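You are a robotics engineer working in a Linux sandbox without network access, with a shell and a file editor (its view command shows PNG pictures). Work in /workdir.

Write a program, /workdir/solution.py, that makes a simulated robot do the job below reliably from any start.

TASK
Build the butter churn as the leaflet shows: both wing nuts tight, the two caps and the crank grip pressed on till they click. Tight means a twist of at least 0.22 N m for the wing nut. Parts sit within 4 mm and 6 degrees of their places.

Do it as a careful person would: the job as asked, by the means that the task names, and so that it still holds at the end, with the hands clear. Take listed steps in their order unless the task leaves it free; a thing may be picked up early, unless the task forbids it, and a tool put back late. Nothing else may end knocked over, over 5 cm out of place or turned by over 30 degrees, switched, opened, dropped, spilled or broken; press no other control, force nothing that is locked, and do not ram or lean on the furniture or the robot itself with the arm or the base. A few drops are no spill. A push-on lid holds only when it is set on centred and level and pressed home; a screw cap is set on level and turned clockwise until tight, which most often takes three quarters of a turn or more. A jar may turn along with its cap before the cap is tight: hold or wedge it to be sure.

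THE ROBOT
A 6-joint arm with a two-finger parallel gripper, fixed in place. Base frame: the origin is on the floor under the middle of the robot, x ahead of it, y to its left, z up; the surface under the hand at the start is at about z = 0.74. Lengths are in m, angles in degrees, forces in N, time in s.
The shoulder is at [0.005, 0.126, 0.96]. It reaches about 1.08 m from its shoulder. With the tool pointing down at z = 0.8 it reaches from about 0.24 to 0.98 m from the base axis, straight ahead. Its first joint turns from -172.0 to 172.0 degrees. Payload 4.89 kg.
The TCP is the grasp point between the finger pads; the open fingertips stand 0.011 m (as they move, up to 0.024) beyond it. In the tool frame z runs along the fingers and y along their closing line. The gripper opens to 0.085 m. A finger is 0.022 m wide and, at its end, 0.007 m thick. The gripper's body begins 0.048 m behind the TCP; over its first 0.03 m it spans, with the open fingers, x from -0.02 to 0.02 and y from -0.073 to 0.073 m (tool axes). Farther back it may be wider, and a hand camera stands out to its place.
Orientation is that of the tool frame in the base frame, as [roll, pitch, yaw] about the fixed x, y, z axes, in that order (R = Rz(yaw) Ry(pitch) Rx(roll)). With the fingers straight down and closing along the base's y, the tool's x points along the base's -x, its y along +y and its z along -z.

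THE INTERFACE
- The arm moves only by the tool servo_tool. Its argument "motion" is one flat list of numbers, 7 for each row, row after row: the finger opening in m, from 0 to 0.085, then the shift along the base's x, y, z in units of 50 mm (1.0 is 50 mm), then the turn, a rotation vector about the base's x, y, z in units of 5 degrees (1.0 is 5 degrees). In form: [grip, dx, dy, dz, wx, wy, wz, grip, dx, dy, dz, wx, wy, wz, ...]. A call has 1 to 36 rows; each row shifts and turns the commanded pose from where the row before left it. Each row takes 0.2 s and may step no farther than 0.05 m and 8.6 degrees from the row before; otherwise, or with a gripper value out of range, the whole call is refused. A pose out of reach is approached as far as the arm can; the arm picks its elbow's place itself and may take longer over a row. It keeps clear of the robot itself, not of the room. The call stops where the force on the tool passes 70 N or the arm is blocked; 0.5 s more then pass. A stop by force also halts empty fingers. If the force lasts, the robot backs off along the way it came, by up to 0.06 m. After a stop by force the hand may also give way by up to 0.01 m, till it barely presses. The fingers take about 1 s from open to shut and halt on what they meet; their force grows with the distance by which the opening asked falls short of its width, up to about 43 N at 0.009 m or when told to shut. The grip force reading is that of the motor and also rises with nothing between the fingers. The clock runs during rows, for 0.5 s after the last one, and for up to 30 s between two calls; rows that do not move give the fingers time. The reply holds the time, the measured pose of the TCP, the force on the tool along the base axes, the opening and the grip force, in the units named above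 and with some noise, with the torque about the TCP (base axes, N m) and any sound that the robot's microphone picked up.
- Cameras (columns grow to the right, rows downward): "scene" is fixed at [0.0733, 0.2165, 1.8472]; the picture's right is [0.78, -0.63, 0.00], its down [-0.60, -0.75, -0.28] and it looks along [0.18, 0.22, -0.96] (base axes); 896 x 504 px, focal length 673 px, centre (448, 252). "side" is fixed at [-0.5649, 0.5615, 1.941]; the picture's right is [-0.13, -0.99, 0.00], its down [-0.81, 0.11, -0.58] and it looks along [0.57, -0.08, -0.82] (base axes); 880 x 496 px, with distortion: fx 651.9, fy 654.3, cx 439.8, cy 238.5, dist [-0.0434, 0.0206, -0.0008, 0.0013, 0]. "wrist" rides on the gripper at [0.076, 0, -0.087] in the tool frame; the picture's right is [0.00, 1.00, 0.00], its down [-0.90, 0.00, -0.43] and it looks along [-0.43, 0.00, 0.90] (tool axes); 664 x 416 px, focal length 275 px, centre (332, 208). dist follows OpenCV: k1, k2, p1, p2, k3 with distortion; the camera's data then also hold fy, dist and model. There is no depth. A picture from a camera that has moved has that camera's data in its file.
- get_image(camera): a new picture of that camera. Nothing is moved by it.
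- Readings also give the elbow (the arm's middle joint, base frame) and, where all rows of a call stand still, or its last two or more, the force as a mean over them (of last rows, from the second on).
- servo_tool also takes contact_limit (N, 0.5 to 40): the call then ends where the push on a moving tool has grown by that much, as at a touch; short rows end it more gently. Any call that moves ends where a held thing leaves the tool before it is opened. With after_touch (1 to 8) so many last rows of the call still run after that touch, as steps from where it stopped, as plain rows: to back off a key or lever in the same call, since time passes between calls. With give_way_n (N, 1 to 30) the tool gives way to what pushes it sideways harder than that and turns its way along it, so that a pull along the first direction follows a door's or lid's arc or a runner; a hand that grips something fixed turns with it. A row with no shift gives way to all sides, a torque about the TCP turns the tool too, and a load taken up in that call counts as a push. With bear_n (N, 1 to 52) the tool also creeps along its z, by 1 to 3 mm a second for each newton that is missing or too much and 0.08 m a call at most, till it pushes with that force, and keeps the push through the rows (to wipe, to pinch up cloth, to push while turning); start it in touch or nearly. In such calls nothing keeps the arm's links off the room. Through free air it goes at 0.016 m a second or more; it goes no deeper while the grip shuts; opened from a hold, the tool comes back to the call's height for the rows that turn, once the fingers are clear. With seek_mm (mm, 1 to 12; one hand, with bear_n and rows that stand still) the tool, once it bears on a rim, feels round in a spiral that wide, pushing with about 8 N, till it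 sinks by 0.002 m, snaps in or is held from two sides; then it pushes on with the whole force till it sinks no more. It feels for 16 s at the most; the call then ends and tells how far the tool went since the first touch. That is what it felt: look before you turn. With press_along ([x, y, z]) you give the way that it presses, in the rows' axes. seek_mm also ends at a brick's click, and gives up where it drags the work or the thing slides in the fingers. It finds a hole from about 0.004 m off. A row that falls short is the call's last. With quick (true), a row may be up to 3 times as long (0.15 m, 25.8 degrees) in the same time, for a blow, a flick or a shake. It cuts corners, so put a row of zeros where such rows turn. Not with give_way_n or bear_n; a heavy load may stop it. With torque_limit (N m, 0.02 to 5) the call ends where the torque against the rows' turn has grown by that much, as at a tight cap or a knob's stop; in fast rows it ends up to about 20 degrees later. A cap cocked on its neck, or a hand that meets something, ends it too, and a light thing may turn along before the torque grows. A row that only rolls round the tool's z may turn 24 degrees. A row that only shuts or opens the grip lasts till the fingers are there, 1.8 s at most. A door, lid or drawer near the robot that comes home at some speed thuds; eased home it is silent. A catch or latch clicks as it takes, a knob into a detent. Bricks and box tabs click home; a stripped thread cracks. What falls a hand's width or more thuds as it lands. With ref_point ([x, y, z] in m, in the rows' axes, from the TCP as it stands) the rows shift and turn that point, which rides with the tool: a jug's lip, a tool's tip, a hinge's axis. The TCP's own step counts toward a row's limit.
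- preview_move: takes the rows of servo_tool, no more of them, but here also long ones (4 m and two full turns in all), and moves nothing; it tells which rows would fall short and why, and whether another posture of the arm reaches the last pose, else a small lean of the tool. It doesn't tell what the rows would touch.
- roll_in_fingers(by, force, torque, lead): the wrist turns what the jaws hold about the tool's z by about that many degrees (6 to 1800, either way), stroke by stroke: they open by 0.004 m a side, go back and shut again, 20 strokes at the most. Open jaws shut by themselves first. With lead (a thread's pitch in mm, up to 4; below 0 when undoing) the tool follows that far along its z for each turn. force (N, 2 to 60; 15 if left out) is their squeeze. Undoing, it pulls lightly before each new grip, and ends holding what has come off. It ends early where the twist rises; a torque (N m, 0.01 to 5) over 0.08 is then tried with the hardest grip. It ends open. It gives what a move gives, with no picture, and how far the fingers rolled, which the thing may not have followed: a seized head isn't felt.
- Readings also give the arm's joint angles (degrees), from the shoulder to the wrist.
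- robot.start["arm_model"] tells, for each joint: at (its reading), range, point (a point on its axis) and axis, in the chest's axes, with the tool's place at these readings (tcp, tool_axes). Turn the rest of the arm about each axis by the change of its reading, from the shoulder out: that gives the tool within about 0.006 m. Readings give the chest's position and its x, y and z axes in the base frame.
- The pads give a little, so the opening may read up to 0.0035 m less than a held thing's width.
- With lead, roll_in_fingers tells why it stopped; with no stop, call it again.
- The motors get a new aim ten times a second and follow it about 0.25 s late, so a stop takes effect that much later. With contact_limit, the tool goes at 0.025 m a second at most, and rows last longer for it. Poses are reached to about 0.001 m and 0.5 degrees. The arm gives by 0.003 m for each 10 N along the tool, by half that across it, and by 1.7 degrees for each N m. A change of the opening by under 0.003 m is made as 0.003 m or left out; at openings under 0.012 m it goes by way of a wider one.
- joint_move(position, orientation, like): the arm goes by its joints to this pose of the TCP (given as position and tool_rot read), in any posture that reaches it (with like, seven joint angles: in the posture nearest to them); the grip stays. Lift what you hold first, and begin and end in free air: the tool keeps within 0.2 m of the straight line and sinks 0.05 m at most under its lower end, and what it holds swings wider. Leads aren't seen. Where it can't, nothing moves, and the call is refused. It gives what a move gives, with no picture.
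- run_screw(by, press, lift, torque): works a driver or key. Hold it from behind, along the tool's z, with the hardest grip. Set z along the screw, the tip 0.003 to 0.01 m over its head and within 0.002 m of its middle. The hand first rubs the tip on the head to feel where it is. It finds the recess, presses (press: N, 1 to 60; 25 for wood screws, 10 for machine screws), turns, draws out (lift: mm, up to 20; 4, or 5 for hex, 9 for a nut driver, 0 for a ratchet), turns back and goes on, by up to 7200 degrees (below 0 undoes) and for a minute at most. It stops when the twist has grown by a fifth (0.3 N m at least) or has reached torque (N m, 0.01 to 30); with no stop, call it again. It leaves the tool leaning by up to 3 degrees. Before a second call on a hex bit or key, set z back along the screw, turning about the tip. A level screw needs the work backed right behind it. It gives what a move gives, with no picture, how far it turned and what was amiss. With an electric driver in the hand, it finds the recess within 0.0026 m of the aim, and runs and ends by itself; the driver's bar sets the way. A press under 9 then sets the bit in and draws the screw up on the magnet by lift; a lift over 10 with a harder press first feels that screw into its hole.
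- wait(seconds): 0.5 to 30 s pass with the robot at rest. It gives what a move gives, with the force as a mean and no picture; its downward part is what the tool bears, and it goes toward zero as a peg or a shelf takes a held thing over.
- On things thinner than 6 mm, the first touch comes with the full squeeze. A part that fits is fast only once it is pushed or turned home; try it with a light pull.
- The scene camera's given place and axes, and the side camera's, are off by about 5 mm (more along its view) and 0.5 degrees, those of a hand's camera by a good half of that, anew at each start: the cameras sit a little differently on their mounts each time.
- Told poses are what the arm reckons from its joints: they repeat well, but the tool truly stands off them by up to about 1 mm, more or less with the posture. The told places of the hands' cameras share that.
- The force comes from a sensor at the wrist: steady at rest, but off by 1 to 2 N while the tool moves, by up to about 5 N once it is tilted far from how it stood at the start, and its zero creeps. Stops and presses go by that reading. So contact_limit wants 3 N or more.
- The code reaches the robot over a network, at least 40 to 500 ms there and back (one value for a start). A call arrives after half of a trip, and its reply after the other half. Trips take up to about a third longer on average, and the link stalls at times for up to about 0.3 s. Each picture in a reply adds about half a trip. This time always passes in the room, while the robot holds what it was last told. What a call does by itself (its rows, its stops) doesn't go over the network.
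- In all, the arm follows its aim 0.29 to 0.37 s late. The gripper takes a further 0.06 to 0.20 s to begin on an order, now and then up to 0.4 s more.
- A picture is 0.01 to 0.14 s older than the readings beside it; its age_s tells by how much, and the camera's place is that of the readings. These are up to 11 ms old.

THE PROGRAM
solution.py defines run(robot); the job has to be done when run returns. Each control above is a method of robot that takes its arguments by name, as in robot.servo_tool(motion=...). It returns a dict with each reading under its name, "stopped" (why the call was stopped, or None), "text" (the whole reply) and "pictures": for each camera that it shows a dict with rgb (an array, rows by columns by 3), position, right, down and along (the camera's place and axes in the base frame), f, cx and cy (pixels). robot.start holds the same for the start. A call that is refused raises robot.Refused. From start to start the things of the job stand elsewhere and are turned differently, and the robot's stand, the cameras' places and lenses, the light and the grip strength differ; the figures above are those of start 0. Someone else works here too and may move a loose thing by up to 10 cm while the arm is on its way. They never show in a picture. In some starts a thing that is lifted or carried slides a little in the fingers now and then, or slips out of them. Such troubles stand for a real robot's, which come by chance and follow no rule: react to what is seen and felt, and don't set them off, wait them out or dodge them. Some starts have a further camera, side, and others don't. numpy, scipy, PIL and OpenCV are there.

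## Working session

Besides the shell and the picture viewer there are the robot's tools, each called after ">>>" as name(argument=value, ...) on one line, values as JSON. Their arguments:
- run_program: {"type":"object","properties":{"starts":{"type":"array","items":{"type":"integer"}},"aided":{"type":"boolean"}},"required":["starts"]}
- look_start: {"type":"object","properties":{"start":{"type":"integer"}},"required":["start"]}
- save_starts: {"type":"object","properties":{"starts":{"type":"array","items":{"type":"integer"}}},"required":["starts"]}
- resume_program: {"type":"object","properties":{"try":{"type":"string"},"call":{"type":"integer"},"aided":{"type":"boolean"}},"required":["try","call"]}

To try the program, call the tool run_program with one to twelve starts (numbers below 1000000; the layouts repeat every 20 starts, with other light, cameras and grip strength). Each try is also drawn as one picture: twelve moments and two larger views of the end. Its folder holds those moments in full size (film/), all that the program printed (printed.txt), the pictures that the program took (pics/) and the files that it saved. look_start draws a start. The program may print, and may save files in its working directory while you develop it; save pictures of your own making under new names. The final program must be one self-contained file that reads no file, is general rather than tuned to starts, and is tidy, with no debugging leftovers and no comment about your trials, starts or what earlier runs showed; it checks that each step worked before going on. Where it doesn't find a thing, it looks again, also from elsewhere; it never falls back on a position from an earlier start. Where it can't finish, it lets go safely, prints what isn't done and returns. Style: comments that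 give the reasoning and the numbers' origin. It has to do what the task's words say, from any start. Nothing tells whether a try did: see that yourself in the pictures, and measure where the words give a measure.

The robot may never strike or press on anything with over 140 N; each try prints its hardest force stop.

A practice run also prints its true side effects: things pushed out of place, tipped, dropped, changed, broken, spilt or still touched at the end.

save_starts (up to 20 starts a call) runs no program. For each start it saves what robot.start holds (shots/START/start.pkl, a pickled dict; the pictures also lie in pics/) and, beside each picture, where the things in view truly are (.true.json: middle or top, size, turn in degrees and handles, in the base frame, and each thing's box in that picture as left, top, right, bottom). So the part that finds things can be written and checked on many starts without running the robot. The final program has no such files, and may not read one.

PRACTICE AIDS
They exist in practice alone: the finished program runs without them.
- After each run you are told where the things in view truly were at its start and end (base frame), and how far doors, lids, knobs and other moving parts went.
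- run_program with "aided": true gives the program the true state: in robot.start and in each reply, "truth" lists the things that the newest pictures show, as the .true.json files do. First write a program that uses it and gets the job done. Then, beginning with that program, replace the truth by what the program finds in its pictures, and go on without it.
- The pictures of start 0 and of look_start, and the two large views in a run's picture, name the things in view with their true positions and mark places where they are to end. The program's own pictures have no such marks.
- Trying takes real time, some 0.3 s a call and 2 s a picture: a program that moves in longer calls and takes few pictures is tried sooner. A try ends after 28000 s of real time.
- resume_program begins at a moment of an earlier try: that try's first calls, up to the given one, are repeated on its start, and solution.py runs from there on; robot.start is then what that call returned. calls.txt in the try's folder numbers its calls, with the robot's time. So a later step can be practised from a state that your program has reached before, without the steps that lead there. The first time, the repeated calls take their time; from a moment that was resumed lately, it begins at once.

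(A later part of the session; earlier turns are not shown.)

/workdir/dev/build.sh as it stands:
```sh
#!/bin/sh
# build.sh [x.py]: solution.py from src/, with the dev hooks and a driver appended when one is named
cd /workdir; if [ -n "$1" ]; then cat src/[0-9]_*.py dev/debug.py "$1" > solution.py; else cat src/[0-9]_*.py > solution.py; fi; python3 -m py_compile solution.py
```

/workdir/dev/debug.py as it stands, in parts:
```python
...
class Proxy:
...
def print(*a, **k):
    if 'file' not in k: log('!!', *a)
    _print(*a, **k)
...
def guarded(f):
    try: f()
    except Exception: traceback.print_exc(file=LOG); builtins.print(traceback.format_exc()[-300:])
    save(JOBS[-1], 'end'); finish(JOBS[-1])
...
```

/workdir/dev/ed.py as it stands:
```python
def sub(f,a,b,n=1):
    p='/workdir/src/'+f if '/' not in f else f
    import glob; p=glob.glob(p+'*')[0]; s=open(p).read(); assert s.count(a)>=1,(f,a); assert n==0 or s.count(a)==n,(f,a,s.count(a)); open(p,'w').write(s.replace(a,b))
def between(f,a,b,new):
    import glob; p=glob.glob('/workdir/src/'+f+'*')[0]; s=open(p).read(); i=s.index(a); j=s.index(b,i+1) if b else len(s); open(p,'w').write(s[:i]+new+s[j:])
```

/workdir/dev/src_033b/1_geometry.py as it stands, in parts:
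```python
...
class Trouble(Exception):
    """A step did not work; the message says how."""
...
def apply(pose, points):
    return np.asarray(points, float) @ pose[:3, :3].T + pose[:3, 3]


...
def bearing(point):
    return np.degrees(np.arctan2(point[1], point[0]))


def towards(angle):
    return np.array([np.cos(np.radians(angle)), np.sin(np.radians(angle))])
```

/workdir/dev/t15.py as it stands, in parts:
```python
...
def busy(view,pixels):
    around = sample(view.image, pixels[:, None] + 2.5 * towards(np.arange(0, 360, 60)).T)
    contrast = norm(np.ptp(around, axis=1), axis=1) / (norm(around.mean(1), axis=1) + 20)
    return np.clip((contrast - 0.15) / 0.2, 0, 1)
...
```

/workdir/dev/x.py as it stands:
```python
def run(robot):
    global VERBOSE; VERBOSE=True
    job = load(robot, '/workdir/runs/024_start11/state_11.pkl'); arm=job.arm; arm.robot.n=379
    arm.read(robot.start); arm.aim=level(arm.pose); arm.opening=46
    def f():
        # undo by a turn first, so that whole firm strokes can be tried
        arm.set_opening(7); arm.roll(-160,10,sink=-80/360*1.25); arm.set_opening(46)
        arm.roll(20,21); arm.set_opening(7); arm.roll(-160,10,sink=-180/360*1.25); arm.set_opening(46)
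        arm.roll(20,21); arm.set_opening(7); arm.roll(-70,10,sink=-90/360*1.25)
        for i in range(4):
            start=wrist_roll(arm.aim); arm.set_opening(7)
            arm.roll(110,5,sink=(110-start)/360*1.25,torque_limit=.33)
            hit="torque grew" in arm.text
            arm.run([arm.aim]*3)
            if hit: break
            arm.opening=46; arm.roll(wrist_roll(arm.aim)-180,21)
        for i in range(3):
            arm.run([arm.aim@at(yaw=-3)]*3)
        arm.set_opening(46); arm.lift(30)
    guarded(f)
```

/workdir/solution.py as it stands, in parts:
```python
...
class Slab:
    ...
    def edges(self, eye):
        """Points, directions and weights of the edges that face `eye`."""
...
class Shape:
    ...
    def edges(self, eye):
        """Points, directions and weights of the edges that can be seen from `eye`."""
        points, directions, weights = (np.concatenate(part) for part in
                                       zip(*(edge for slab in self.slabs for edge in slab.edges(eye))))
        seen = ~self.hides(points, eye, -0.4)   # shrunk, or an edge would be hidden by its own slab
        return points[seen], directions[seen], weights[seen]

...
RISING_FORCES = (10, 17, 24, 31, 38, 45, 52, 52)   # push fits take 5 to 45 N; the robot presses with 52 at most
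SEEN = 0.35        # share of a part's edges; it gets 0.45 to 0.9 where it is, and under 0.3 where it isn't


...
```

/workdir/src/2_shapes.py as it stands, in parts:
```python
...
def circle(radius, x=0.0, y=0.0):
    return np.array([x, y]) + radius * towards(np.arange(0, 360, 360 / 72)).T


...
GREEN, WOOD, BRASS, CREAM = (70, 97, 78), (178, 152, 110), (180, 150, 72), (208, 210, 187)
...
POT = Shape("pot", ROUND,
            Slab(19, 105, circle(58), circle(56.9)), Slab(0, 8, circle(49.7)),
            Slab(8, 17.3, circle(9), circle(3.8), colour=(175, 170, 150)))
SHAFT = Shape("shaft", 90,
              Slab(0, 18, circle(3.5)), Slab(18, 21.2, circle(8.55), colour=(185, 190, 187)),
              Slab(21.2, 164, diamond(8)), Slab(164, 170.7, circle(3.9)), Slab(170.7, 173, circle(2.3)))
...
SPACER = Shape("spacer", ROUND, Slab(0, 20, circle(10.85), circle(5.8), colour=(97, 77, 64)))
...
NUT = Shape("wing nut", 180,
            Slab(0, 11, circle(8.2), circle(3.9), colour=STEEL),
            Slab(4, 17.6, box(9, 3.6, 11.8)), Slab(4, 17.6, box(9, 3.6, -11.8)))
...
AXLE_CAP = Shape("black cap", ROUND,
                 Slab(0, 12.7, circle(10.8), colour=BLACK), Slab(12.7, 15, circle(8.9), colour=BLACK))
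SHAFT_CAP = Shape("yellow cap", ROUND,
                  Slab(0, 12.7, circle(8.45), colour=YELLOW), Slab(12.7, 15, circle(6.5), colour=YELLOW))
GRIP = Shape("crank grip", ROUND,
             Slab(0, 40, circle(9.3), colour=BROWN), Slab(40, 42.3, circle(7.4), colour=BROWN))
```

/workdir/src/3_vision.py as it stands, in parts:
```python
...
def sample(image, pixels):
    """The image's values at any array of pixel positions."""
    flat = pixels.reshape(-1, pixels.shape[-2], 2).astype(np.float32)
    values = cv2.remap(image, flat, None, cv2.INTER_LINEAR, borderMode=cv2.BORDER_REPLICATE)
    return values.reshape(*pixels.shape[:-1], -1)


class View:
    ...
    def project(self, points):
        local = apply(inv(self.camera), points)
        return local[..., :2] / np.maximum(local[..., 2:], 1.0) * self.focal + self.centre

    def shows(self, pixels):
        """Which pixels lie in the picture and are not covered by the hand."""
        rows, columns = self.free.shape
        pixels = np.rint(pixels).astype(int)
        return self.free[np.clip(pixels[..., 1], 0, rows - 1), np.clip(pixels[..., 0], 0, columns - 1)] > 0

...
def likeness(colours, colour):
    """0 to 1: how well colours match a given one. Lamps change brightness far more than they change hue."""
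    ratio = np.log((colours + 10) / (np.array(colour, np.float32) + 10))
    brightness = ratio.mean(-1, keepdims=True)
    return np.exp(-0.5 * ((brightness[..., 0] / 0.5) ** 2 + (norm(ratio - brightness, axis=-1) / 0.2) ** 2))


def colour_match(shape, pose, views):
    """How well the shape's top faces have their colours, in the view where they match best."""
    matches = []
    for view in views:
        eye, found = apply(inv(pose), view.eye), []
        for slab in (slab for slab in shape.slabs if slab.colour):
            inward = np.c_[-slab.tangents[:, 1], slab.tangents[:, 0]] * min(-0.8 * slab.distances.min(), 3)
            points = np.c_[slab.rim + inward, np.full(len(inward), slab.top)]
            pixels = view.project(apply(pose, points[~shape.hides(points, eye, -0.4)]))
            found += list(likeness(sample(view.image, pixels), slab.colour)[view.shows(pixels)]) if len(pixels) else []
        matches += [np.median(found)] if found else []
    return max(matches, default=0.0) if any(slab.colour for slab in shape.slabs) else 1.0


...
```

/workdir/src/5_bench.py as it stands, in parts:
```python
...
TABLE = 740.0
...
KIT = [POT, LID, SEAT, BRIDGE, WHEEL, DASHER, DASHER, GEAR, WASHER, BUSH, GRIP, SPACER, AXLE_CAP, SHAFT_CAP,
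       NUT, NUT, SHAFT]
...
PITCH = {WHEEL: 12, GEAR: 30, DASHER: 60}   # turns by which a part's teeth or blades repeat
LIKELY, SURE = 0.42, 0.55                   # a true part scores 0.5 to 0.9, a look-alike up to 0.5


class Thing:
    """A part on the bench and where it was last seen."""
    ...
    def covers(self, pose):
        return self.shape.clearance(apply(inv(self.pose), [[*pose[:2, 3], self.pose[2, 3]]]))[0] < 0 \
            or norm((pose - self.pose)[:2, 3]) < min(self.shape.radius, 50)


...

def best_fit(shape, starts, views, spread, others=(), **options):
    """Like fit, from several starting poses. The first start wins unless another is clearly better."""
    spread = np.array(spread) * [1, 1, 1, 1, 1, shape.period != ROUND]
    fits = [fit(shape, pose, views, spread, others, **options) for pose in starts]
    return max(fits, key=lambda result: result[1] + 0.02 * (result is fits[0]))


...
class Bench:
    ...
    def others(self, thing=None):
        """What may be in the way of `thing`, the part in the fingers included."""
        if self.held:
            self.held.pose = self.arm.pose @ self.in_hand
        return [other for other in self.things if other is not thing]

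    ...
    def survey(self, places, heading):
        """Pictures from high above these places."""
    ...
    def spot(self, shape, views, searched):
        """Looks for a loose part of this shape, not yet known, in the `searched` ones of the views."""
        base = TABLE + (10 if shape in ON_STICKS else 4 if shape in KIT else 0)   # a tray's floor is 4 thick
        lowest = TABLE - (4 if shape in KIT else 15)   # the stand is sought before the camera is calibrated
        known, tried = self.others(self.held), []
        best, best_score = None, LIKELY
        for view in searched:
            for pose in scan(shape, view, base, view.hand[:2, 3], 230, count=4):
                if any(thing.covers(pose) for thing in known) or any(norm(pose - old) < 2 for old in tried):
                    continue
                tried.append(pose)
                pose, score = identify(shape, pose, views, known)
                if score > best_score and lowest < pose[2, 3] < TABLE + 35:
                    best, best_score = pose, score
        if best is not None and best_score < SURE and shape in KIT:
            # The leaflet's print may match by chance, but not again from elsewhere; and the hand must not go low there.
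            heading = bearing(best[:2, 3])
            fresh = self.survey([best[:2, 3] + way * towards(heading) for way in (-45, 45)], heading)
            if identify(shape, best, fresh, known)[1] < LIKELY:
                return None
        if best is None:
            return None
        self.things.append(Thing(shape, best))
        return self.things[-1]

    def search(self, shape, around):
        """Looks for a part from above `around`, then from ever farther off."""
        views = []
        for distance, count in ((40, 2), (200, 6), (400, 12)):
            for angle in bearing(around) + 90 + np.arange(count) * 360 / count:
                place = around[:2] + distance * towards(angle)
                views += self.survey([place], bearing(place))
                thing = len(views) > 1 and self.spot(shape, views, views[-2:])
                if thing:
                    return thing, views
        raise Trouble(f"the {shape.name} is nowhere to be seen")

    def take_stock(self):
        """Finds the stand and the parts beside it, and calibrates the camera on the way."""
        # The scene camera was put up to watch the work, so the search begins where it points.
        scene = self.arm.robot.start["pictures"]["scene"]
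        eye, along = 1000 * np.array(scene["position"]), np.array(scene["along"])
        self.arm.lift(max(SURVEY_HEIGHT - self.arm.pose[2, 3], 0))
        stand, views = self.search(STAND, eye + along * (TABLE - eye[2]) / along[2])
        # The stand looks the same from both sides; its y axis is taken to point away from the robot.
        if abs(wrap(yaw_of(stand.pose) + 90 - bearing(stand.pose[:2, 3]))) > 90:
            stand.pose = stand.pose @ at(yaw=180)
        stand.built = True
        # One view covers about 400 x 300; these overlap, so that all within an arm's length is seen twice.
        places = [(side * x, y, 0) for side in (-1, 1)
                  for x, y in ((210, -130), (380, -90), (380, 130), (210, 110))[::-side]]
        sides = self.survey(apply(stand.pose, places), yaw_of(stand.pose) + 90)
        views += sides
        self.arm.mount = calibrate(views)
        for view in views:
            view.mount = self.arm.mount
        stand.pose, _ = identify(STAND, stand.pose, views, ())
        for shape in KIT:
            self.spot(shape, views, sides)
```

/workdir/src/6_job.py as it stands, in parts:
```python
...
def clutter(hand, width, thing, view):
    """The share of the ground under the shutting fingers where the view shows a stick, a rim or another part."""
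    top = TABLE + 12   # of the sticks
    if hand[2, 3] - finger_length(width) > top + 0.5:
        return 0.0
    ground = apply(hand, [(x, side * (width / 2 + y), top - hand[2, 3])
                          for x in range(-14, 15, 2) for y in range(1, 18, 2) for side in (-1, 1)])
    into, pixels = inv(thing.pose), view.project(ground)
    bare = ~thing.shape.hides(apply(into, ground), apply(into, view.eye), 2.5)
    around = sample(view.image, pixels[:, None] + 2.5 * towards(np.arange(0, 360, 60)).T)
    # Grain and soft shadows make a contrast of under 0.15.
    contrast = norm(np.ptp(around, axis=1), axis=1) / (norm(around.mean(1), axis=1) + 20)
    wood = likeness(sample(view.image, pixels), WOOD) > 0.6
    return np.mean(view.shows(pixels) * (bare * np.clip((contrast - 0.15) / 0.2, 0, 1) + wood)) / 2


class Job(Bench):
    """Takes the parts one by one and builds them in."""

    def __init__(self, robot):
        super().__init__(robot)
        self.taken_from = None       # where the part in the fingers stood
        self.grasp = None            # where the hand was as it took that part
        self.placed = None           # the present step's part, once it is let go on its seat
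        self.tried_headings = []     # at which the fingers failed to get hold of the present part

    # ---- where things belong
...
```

```bash
cd /workdir/dev; cat > e9.py <<'E'
from ed import *
sub('3_','''def colour_match(shape, pose, views):''','''def edginess(view, pixels):
    """0 to 1: whether the picture has an edge at these pixels. Grain and soft shadows make a contrast of under 0.15."""
    around = sample(view.image, pixels[:, None] + 2.5 * towards(np.arange(0, 360, 60)).T)
    contrast = norm(np.ptp(around, axis=1), axis=1) / (norm(around.mean(1), axis=1) + 20)
    return np.clip((contrast - 0.15) / 0.2, 0, 1)


def colour_match(shape, pose, views):''')
between('6_','''    around = sample(view.image, pixels[:, None] + 2.5''','''

class Job''','''    wood = likeness(sample(view.image, pixels), WOOD) > 0.6
    return np.mean(view.shows(pixels) * (bare * edginess(view, pixels) + wood)) / 2
''')
sub('5_','''LIKELY, SURE = 0.42, 0.55                   # a true part scores 0.5 to 0.9, a look-alike up to 0.5
''','''LIKELY, SURE = 0.42, 0.55                   # a true part scores 0.45 to 0.9, the leaflet's print up to 0.5
''')
sub('5_','''def best_fit(shape, starts''','''def amid_print(pose, view):
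    """Whether over a fifth of the ground round a small part is edges, as on the leaflet; a tray has a tenth."""
    pixels = view.project(apply(pose, [(*xy, 0) for radius in range(18, 60, 6) for xy in circle(radius)]))
    shown = view.shows(pixels)
    return edginess(view, pixels) @ shown > 0.2 * shown.sum()


def best_fit(shape, starts''')
between('5_','''                pose, score = identify(shape, pose, views, known)
                if score > best_score''','''    def take_stock''','''                pose, score = identify(shape, pose, views, known)
                # Print may match a small part by chance, and the hand must not go low at the leaflet.
                doubtful = score < SURE and shape.radius < 20 and amid_print(pose, view)
                if score > best_score and lowest < pose[2, 3] < TABLE + 35 and not doubtful \\
                        and not any(thing.covers(pose) for thing in known):
                    best, best_score = pose, score
        if best is None:
            return None
        self.things.append(Thing(shape, best))
        return self.things[-1]

    def seen_again(self, thing):
        """Whether two new pictures from right above bear out a find; if not, it is forgotten."""
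        place, heading = thing.pose[:2, 3], bearing(thing.pose[:2, 3])
        views = self.survey([place + way * towards(heading) for way in (-45, 45)], heading)
        if identify(thing.shape, thing.pose, views, self.others(thing))[1] < LIKELY:
            self.things.remove(thing)
        return thing in self.things

    def search(self, shape, around):
        """Looks for a part from above `around`, then from ever farther off."""
        views = []
        for distance, count in ((40, 2), (200, 6), (400, 12)):
            for angle in bearing(around) + 90 + np.arange(count) * 360 / count:
                place = around[:2] + distance * towards(angle)
                views += self.survey([place], bearing(place))
                thing = len(views) > 1 and self.spot(shape, views, views[-2:])
                if thing and (shape not in KIT or self.seen_again(thing)):
                    return thing, views
        raise Trouble(f"the {shape.name} is nowhere to be seen")

''')
E
python3 e9.py; sed -n '/def spot/,/def take_stock/p' ../src/5_bench.py; awk 'length>120{print FILENAME": "FNR}' ../src/*.py
cat > x4.py <<'E'
_id = identify
def identify(shape, pose, views, others):
    out = _id(shape, pose, views, others)
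    if sys._getframe(1).f_code.co_name == 'seen_again': SC.append(f'{shape.name[-6:]} {out[1]:.2f}')
    return out
SC = []
def run(robot):
    job = Job(Proxy(robot, 0))
    def f():
        job.take_stock(); print(len(job.things))
        for shape in (NUT, SPACER, SHAFT_CAP, AXLE_CAP):
            try: t = job.search(shape, apply(job.things[0].pose, (0, 100, 0)))[0]; print('FALSE', shape.name, apply(inv(job.things[0].pose), t.pose[:3, 3]))
            except Trouble as e: pass
        print(', '.join(SC)); SC.clear()
        # forget each small part in turn, and search for it from 80 off
        for old in [t for t in job.things if t.shape in (SHAFT_CAP, AXLE_CAP, NUT, SHAFT, POT, GRIP, SPACER)]:
            job.things.remove(old)
            try: t = job.search(old.shape, old.pose[:3, 3] + [50, 60, 0])[0]; SC.append(f'off {norm((t.pose - old.pose)[:3, 3]):.1f}')
            except Trouble as e: print('MISSED', old.shape.name); job.things.append(old)
        print(', '.join(SC))
    guarded(f)
E
./build.sh dev/x4.py
```

```text
    def spot(self, shape, views, searched):
        """Looks for a loose part of this shape, not yet known, in the `searched` ones of the views."""
        base = TABLE + (10 if shape in ON_STICKS else 4 if shape in KIT else 0)   # a tray's floor is 4 thick
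        lowest = TABLE - (4 if shape in KIT else 15)   # the stand is sought before the camera is calibrated
        known, tried = self.others(self.held), []
        best, best_score = None, LIKELY
        for view in searched:
            for pose in scan(shape, view, base, view.hand[:2, 3], 230, count=4):
                if any(thing.covers(pose) for thing in known) or any(norm(pose - old) < 2 for old in tried):
                    continue
                tried.append(pose)
                pose, score = identify(shape, pose, views, known)
                # Print may match a small part by chance, and the hand must not go low at the leaflet.
                doubtful = score < SURE and shape.radius < 20 and amid_print(pose, view)
                if score > best_score and lowest < pose[2, 3] < TABLE + 35 and not doubtful \
                        and not any(thing.covers(pose) for thing in known):
                    best, best_score = pose, score
        if best is None:
            return None
        self.things.append(Thing(shape, best))
        return self.things[-1]

    def seen_again(self, thing):
        """Whether two new pictures from right above bear out a find; if not, it is forgotten."""
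        place, heading = thing.pose[:2, 3], bearing(thing.pose[:2, 3])
        views = self.survey([place + way * towards(heading) for way in (-45, 45)], heading)
        if identify(thing.shape, thing.pose, views, self.others(thing))[1] < LIKELY:
            self.things.remove(thing)
        return thing in self.things

    def search(self, shape, around):
        """Looks for a part from above `around`, then from ever farther off."""
        views = []
        for distance, count in ((40, 2), (200, 6), (400, 12)):
            for angle in bearing(around) + 90 + np.arange(count) * 360 / count:
                place = around[:2] + distance * towards(angle)
                views += self.survey([place], bearing(place))
                thing = len(views) > 1 and self.spot(shape, views, views[-2:])
                if thing and (shape not in KIT or self.seen_again(thing)):
                    return thing, views
        raise Trouble(f"the {shape.name} is nowhere to be seen")

    def take_stock(self):
```

>>> run_program(starts=[319,317,313])

```text
start 319: the program ran to its end; ended at 467 s after 245 calls; force stops 0; side effects: none; picture: runs/038_start319/film.png
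truly, at the start (base frame, m): churn stand middle [0.259, 0.468, 0.83], turned -53.0 degrees; rubber seat middle [0.179, 0.723, 0.754], turned -45.0 degrees; churn pot middle [0.083, 0.837, 0.796], turned 82.0 degrees; square shaft middle [0.059, 0.554, 0.83], turned -45.0 degrees; wooden dasher middle [0.009, 0.617, 0.754], turned -45.0 degrees; wooden dasher middle [0.099, 0.651, 0.754], turned -45.0 degrees; wooden spacer middle [0.357, 0.242, 0.754], turned -40.0 degrees; splash lid middle [-0.047, 0.716, 0.754], turned -45.0 degrees; churn bridge middle [0.667, 0.284, 0.777], turned 151.0 degrees; flanged bush middle [0.399, 0.292, 0.75], turned -40.0 degrees; small gear middle [0.411, 0.197, 0.756], turned -40.0 degrees; thrust washer middle [0.453, 0.246, 0.754], turned -40.0 degrees; crank wheel middle [0.523, 0.121, 0.761], turned -40.0 degrees; wing nut middle [0.452, 0.345, 0.753], turned 30.0 degrees; wing nut middle [0.506, 0.313, 0.753], turned 30.0 degrees; shaft cap middle [0.506, 0.221, 0.751], turned -40.0 degrees
truly, at the end (base frame, m): churn stand middle [0.259, 0.468, 0.83], turned -53.0 degrees; rubber seat middle [0.179, 0.723, 0.754], turned -45.0 degrees; churn pot middle [0.083, 0.837, 0.796], turned 82.0 degrees; square shaft middle [0.059, 0.554, 0.83], turned -45.0 degrees; wooden dasher middle [0.009, 0.617, 0.754], turned -45.0 degrees; wooden dasher middle [0.099, 0.651, 0.754], turned -45.0 degrees; wooden spacer middle [0.357, 0.242, 0.754], turned -40.0 degrees; splash lid middle [-0.047, 0.716, 0.754], turned -45.0 degrees; churn bridge middle [0.667, 0.284, 0.777], turned 151.0 degrees; flanged bush middle [0.399, 0.292, 0.75], turned -40.0 degrees; small gear middle [0.411, 0.197, 0.756], turned -40.0 degrees; thrust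 washer middle [0.453, 0.246, 0.754], turned -40.0 degrees; crank wheel middle [0.523, 0.121, 0.761], turned -40.0 degrees; wing nut middle [0.452, 0.345, 0.753], turned 30.0 degrees; wing nut middle [0.506, 0.313, 0.753], turned 30.0 degrees; shaft cap middle [0.506, 0.221, 0.751], turned -40.0 degrees
18

pot 0.63, off 1.3, k grip 0.72, off 0.4, spacer 0.73, off 3.0, ck cap 0.65, off 2.1, ow cap 0.46, off 1.5, ng nut 0.75, off 1.2, ng nut 0.74, off 1.9, shaft 0.61, off 0.1

start 317: the program ran to its end; ended at 539 s after 245 calls; force stops 0; side effects: none; picture: runs/038_start317/film.png
truly, at the start (base frame, m): churn stand middle [0.425, 0.49, 0.83], turned -44.0 degrees; rubber seat middle [0.309, 0.735, 0.754], turned -36.0 degrees; churn pot middle [0.183, 0.821, 0.796], turned -36.0 degrees; square shaft middle [0.216, 0.549, 0.83], turned -36.0 degrees; wooden dasher middle [0.157, 0.605, 0.754], turned -36.0 degrees; wooden dasher middle [0.241, 0.651, 0.754], turned -36.0 degrees; wooden spacer middle [0.457, 0.199, 0.754], turned -38.0 degrees; splash lid middle [0.086, 0.694, 0.754], turned -36.0 degrees; churn bridge middle [0.762, 0.222, 0.777], turned -35.0 degrees; flanged bush middle [0.497, 0.25, 0.75], turned -38.0 degrees; small gear middle [0.511, 0.155, 0.756], turned -38.0 degrees; thrust washer middle [0.552, 0.206, 0.754], turned -38.0 degrees; crank wheel middle [0.626, 0.083, 0.761], turned -38.0 degrees; wing nut middle [0.548, 0.305, 0.753], turned 32.0 degrees; wing nut middle [0.602, 0.274, 0.753], turned 32.0 degrees; shaft cap middle [0.606, 0.182, 0.751], turned -38.0 degrees
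truly, at the end (base frame, m): churn stand middle [0.425, 0.49, 0.83], turned -44.0 degrees; rubber seat middle [0.309, 0.735, 0.754], turned -36.0 degrees; churn pot middle [0.183, 0.821, 0.796], turned -36.0 degrees; square shaft middle [0.216, 0.549, 0.83], turned -36.0 degrees; wooden dasher middle [0.157, 0.605, 0.754], turned -36.0 degrees; wooden dasher middle [0.241, 0.651, 0.754], turned -36.0 degrees; wooden spacer middle [0.457, 0.199, 0.754], turned -38.0 degrees; splash lid middle [0.086, 0.694, 0.754], turned -36.0 degrees; churn bridge middle [0.762, 0.222, 0.777], turned -35.0 degrees; flanged bush middle [0.497, 0.25, 0.75], turned -38.0 degrees; small gear middle [0.511, 0.155, 0.756], turned -38.0 degrees; thrust washer middle [0.552, 0.206, 0.754], turned -38.0 degrees; crank wheel middle [0.626, 0.083, 0.761], turned -38.0 degrees; wing nut middle [0.548, 0.305, 0.753], turned 32.0 degrees; wing nut middle [0.602, 0.274, 0.753], turned 32.0 degrees; shaft cap middle [0.606, 0.182, 0.751], turned -38.0 degrees
18

pot 0.54, off 1.2, k grip 0.68, off 1.0, spacer 0.68, off 1.5, ck cap 0.58, off 0.6, ow cap 0.49, off 2.7, ng nut 0.76, off 0.4, ng nut 0.78, off 1.2, shaft 0.60, off 0.2

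start 313: the program ran to its end; ended at 496 s after 245 calls; force stops 0; side effects: none; picture: runs/038_start313/film.png
truly, at the start (base frame, m): churn stand middle [0.414, 0.512, 0.83], turned -45.0 degrees; rubber seat middle [0.285, 0.688, 0.754], turned -45.0 degrees; churn pot middle [0.158, 0.79, 0.796], turned 47.0 degrees; square shaft middle [0.165, 0.518, 0.83], turned -45.0 degrees; wooden dasher middle [0.115, 0.582, 0.754], turned -45.0 degrees; wooden dasher middle [0.205, 0.615, 0.754], turned -45.0 degrees; wooden spacer middle [0.455, 0.224, 0.754], turned -40.0 degrees; splash lid middle [0.059, 0.681, 0.754], turned -45.0 degrees; churn bridge middle [0.769, 0.277, 0.777], turned -24.0 degrees; flanged bush middle [0.497, 0.274, 0.75], turned -40.0 degrees; small gear middle [0.509, 0.179, 0.756], turned -40.0 degrees; thrust washer middle [0.551, 0.228, 0.754], turned -40.0 degrees; crank wheel middle [0.621, 0.103, 0.761], turned -40.0 degrees; wing nut middle [0.549, 0.328, 0.753], turned 30.0 degrees; wing nut middle [0.603, 0.295, 0.753], turned 30.0 degrees; shaft cap middle [0.604, 0.203, 0.751], turned -40.0 degrees
truly, at the end (base frame, m): churn stand middle [0.414, 0.512, 0.83], turned -45.0 degrees; rubber seat middle [0.285, 0.688, 0.754], turned -45.0 degrees; churn pot middle [0.158, 0.79, 0.796], turned 47.0 degrees; square shaft middle [0.165, 0.518, 0.83], turned -45.0 degrees; wooden dasher middle [0.115, 0.582, 0.754], turned -45.0 degrees; wooden dasher middle [0.205, 0.615, 0.754], turned -45.0 degrees; wooden spacer middle [0.455, 0.224, 0.754], turned -40.0 degrees; splash lid middle [0.059, 0.681, 0.754], turned -45.0 degrees; churn bridge middle [0.769, 0.277, 0.777], turned -24.0 degrees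; flanged bush middle [0.497, 0.274, 0.75], turned -40.0 degrees; small gear middle [0.509, 0.179, 0.756], turned -40.0 degrees; thrust washer middle [0.551, 0.228, 0.754], turned -40.0 degrees; crank wheel middle [0.621, 0.103, 0.761], turned -40.0 degrees; wing nut middle [0.549, 0.328, 0.753], turned 30.0 degrees; wing nut middle [0.603, 0.295, 0.753], turned 30.0 degrees; shaft cap middle [0.604, 0.203, 0.751], turned -40.0 degrees
18

pot 0.58, off 0.3, k grip 0.73, off 0.9, spacer 0.70, off 1.8, ck cap 0.61, off 1.7, ow cap 0.48, off 3.7, ng nut 0.74, off 0.3, ng nut 0.77, off 0.3, shaft 0.56, off 0.4
```

```bash
cd /workdir/dev; cat > e10.py <<'E'
from ed import *
sub('6_','''SEEN = 0.35        # share of a part's edges; it gets 0.45 to 0.9 where it is, and under 0.3 where it isn't
''','')
sub('5_','''LIKELY, SURE = 0.42, 0.55                   # a true part scores 0.45 to 0.9, the leaflet's print up to 0.5
''','''# Scores are shares of a part's edges. It gets 0.45 to 0.9 where it is, and under 0.3 at a place where it isn't;
# but the best of the many places that a search tries may get 0.4, and 0.5 on the leaflet's print.
SEEN, LIKELY, SURE = 0.35, 0.42, 0.55
''')
sub('5_','self.others(thing))[1] < LIKELY:','self.others(thing))[1] < SEEN:')
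E
python3 e10.py; awk 'length>120{print FILENAME": "FNR}' ../src/*.py; ./build.sh; wc ../solution.py; python3 -m pyflakes ../solution.py 2>&1 | head; (timeout 500 python3 dry.py 1 0.05 2>&1 | tail -8); rm -rf src_039; cp -r ../src src_039; cmp <(cat ../src/[0-9]_*.py) ../solution.py
```

```text
 1409  9929 76602 ../solution.py
python3.13: No module named pyflakes
The dasher: a move was cut short (the held thing left the tool).
The thrust washer: a move was cut short (the held thing left the tool).
The wing nut: it has moved.
The wing nut: the hand met something on its way down.
The yellow cap: it is not in the fingers.
The crank grip: it has moved.
Given up: the crank won't stay in the leaflet's position. Not built in: nothing.
431 moves 6 s
```

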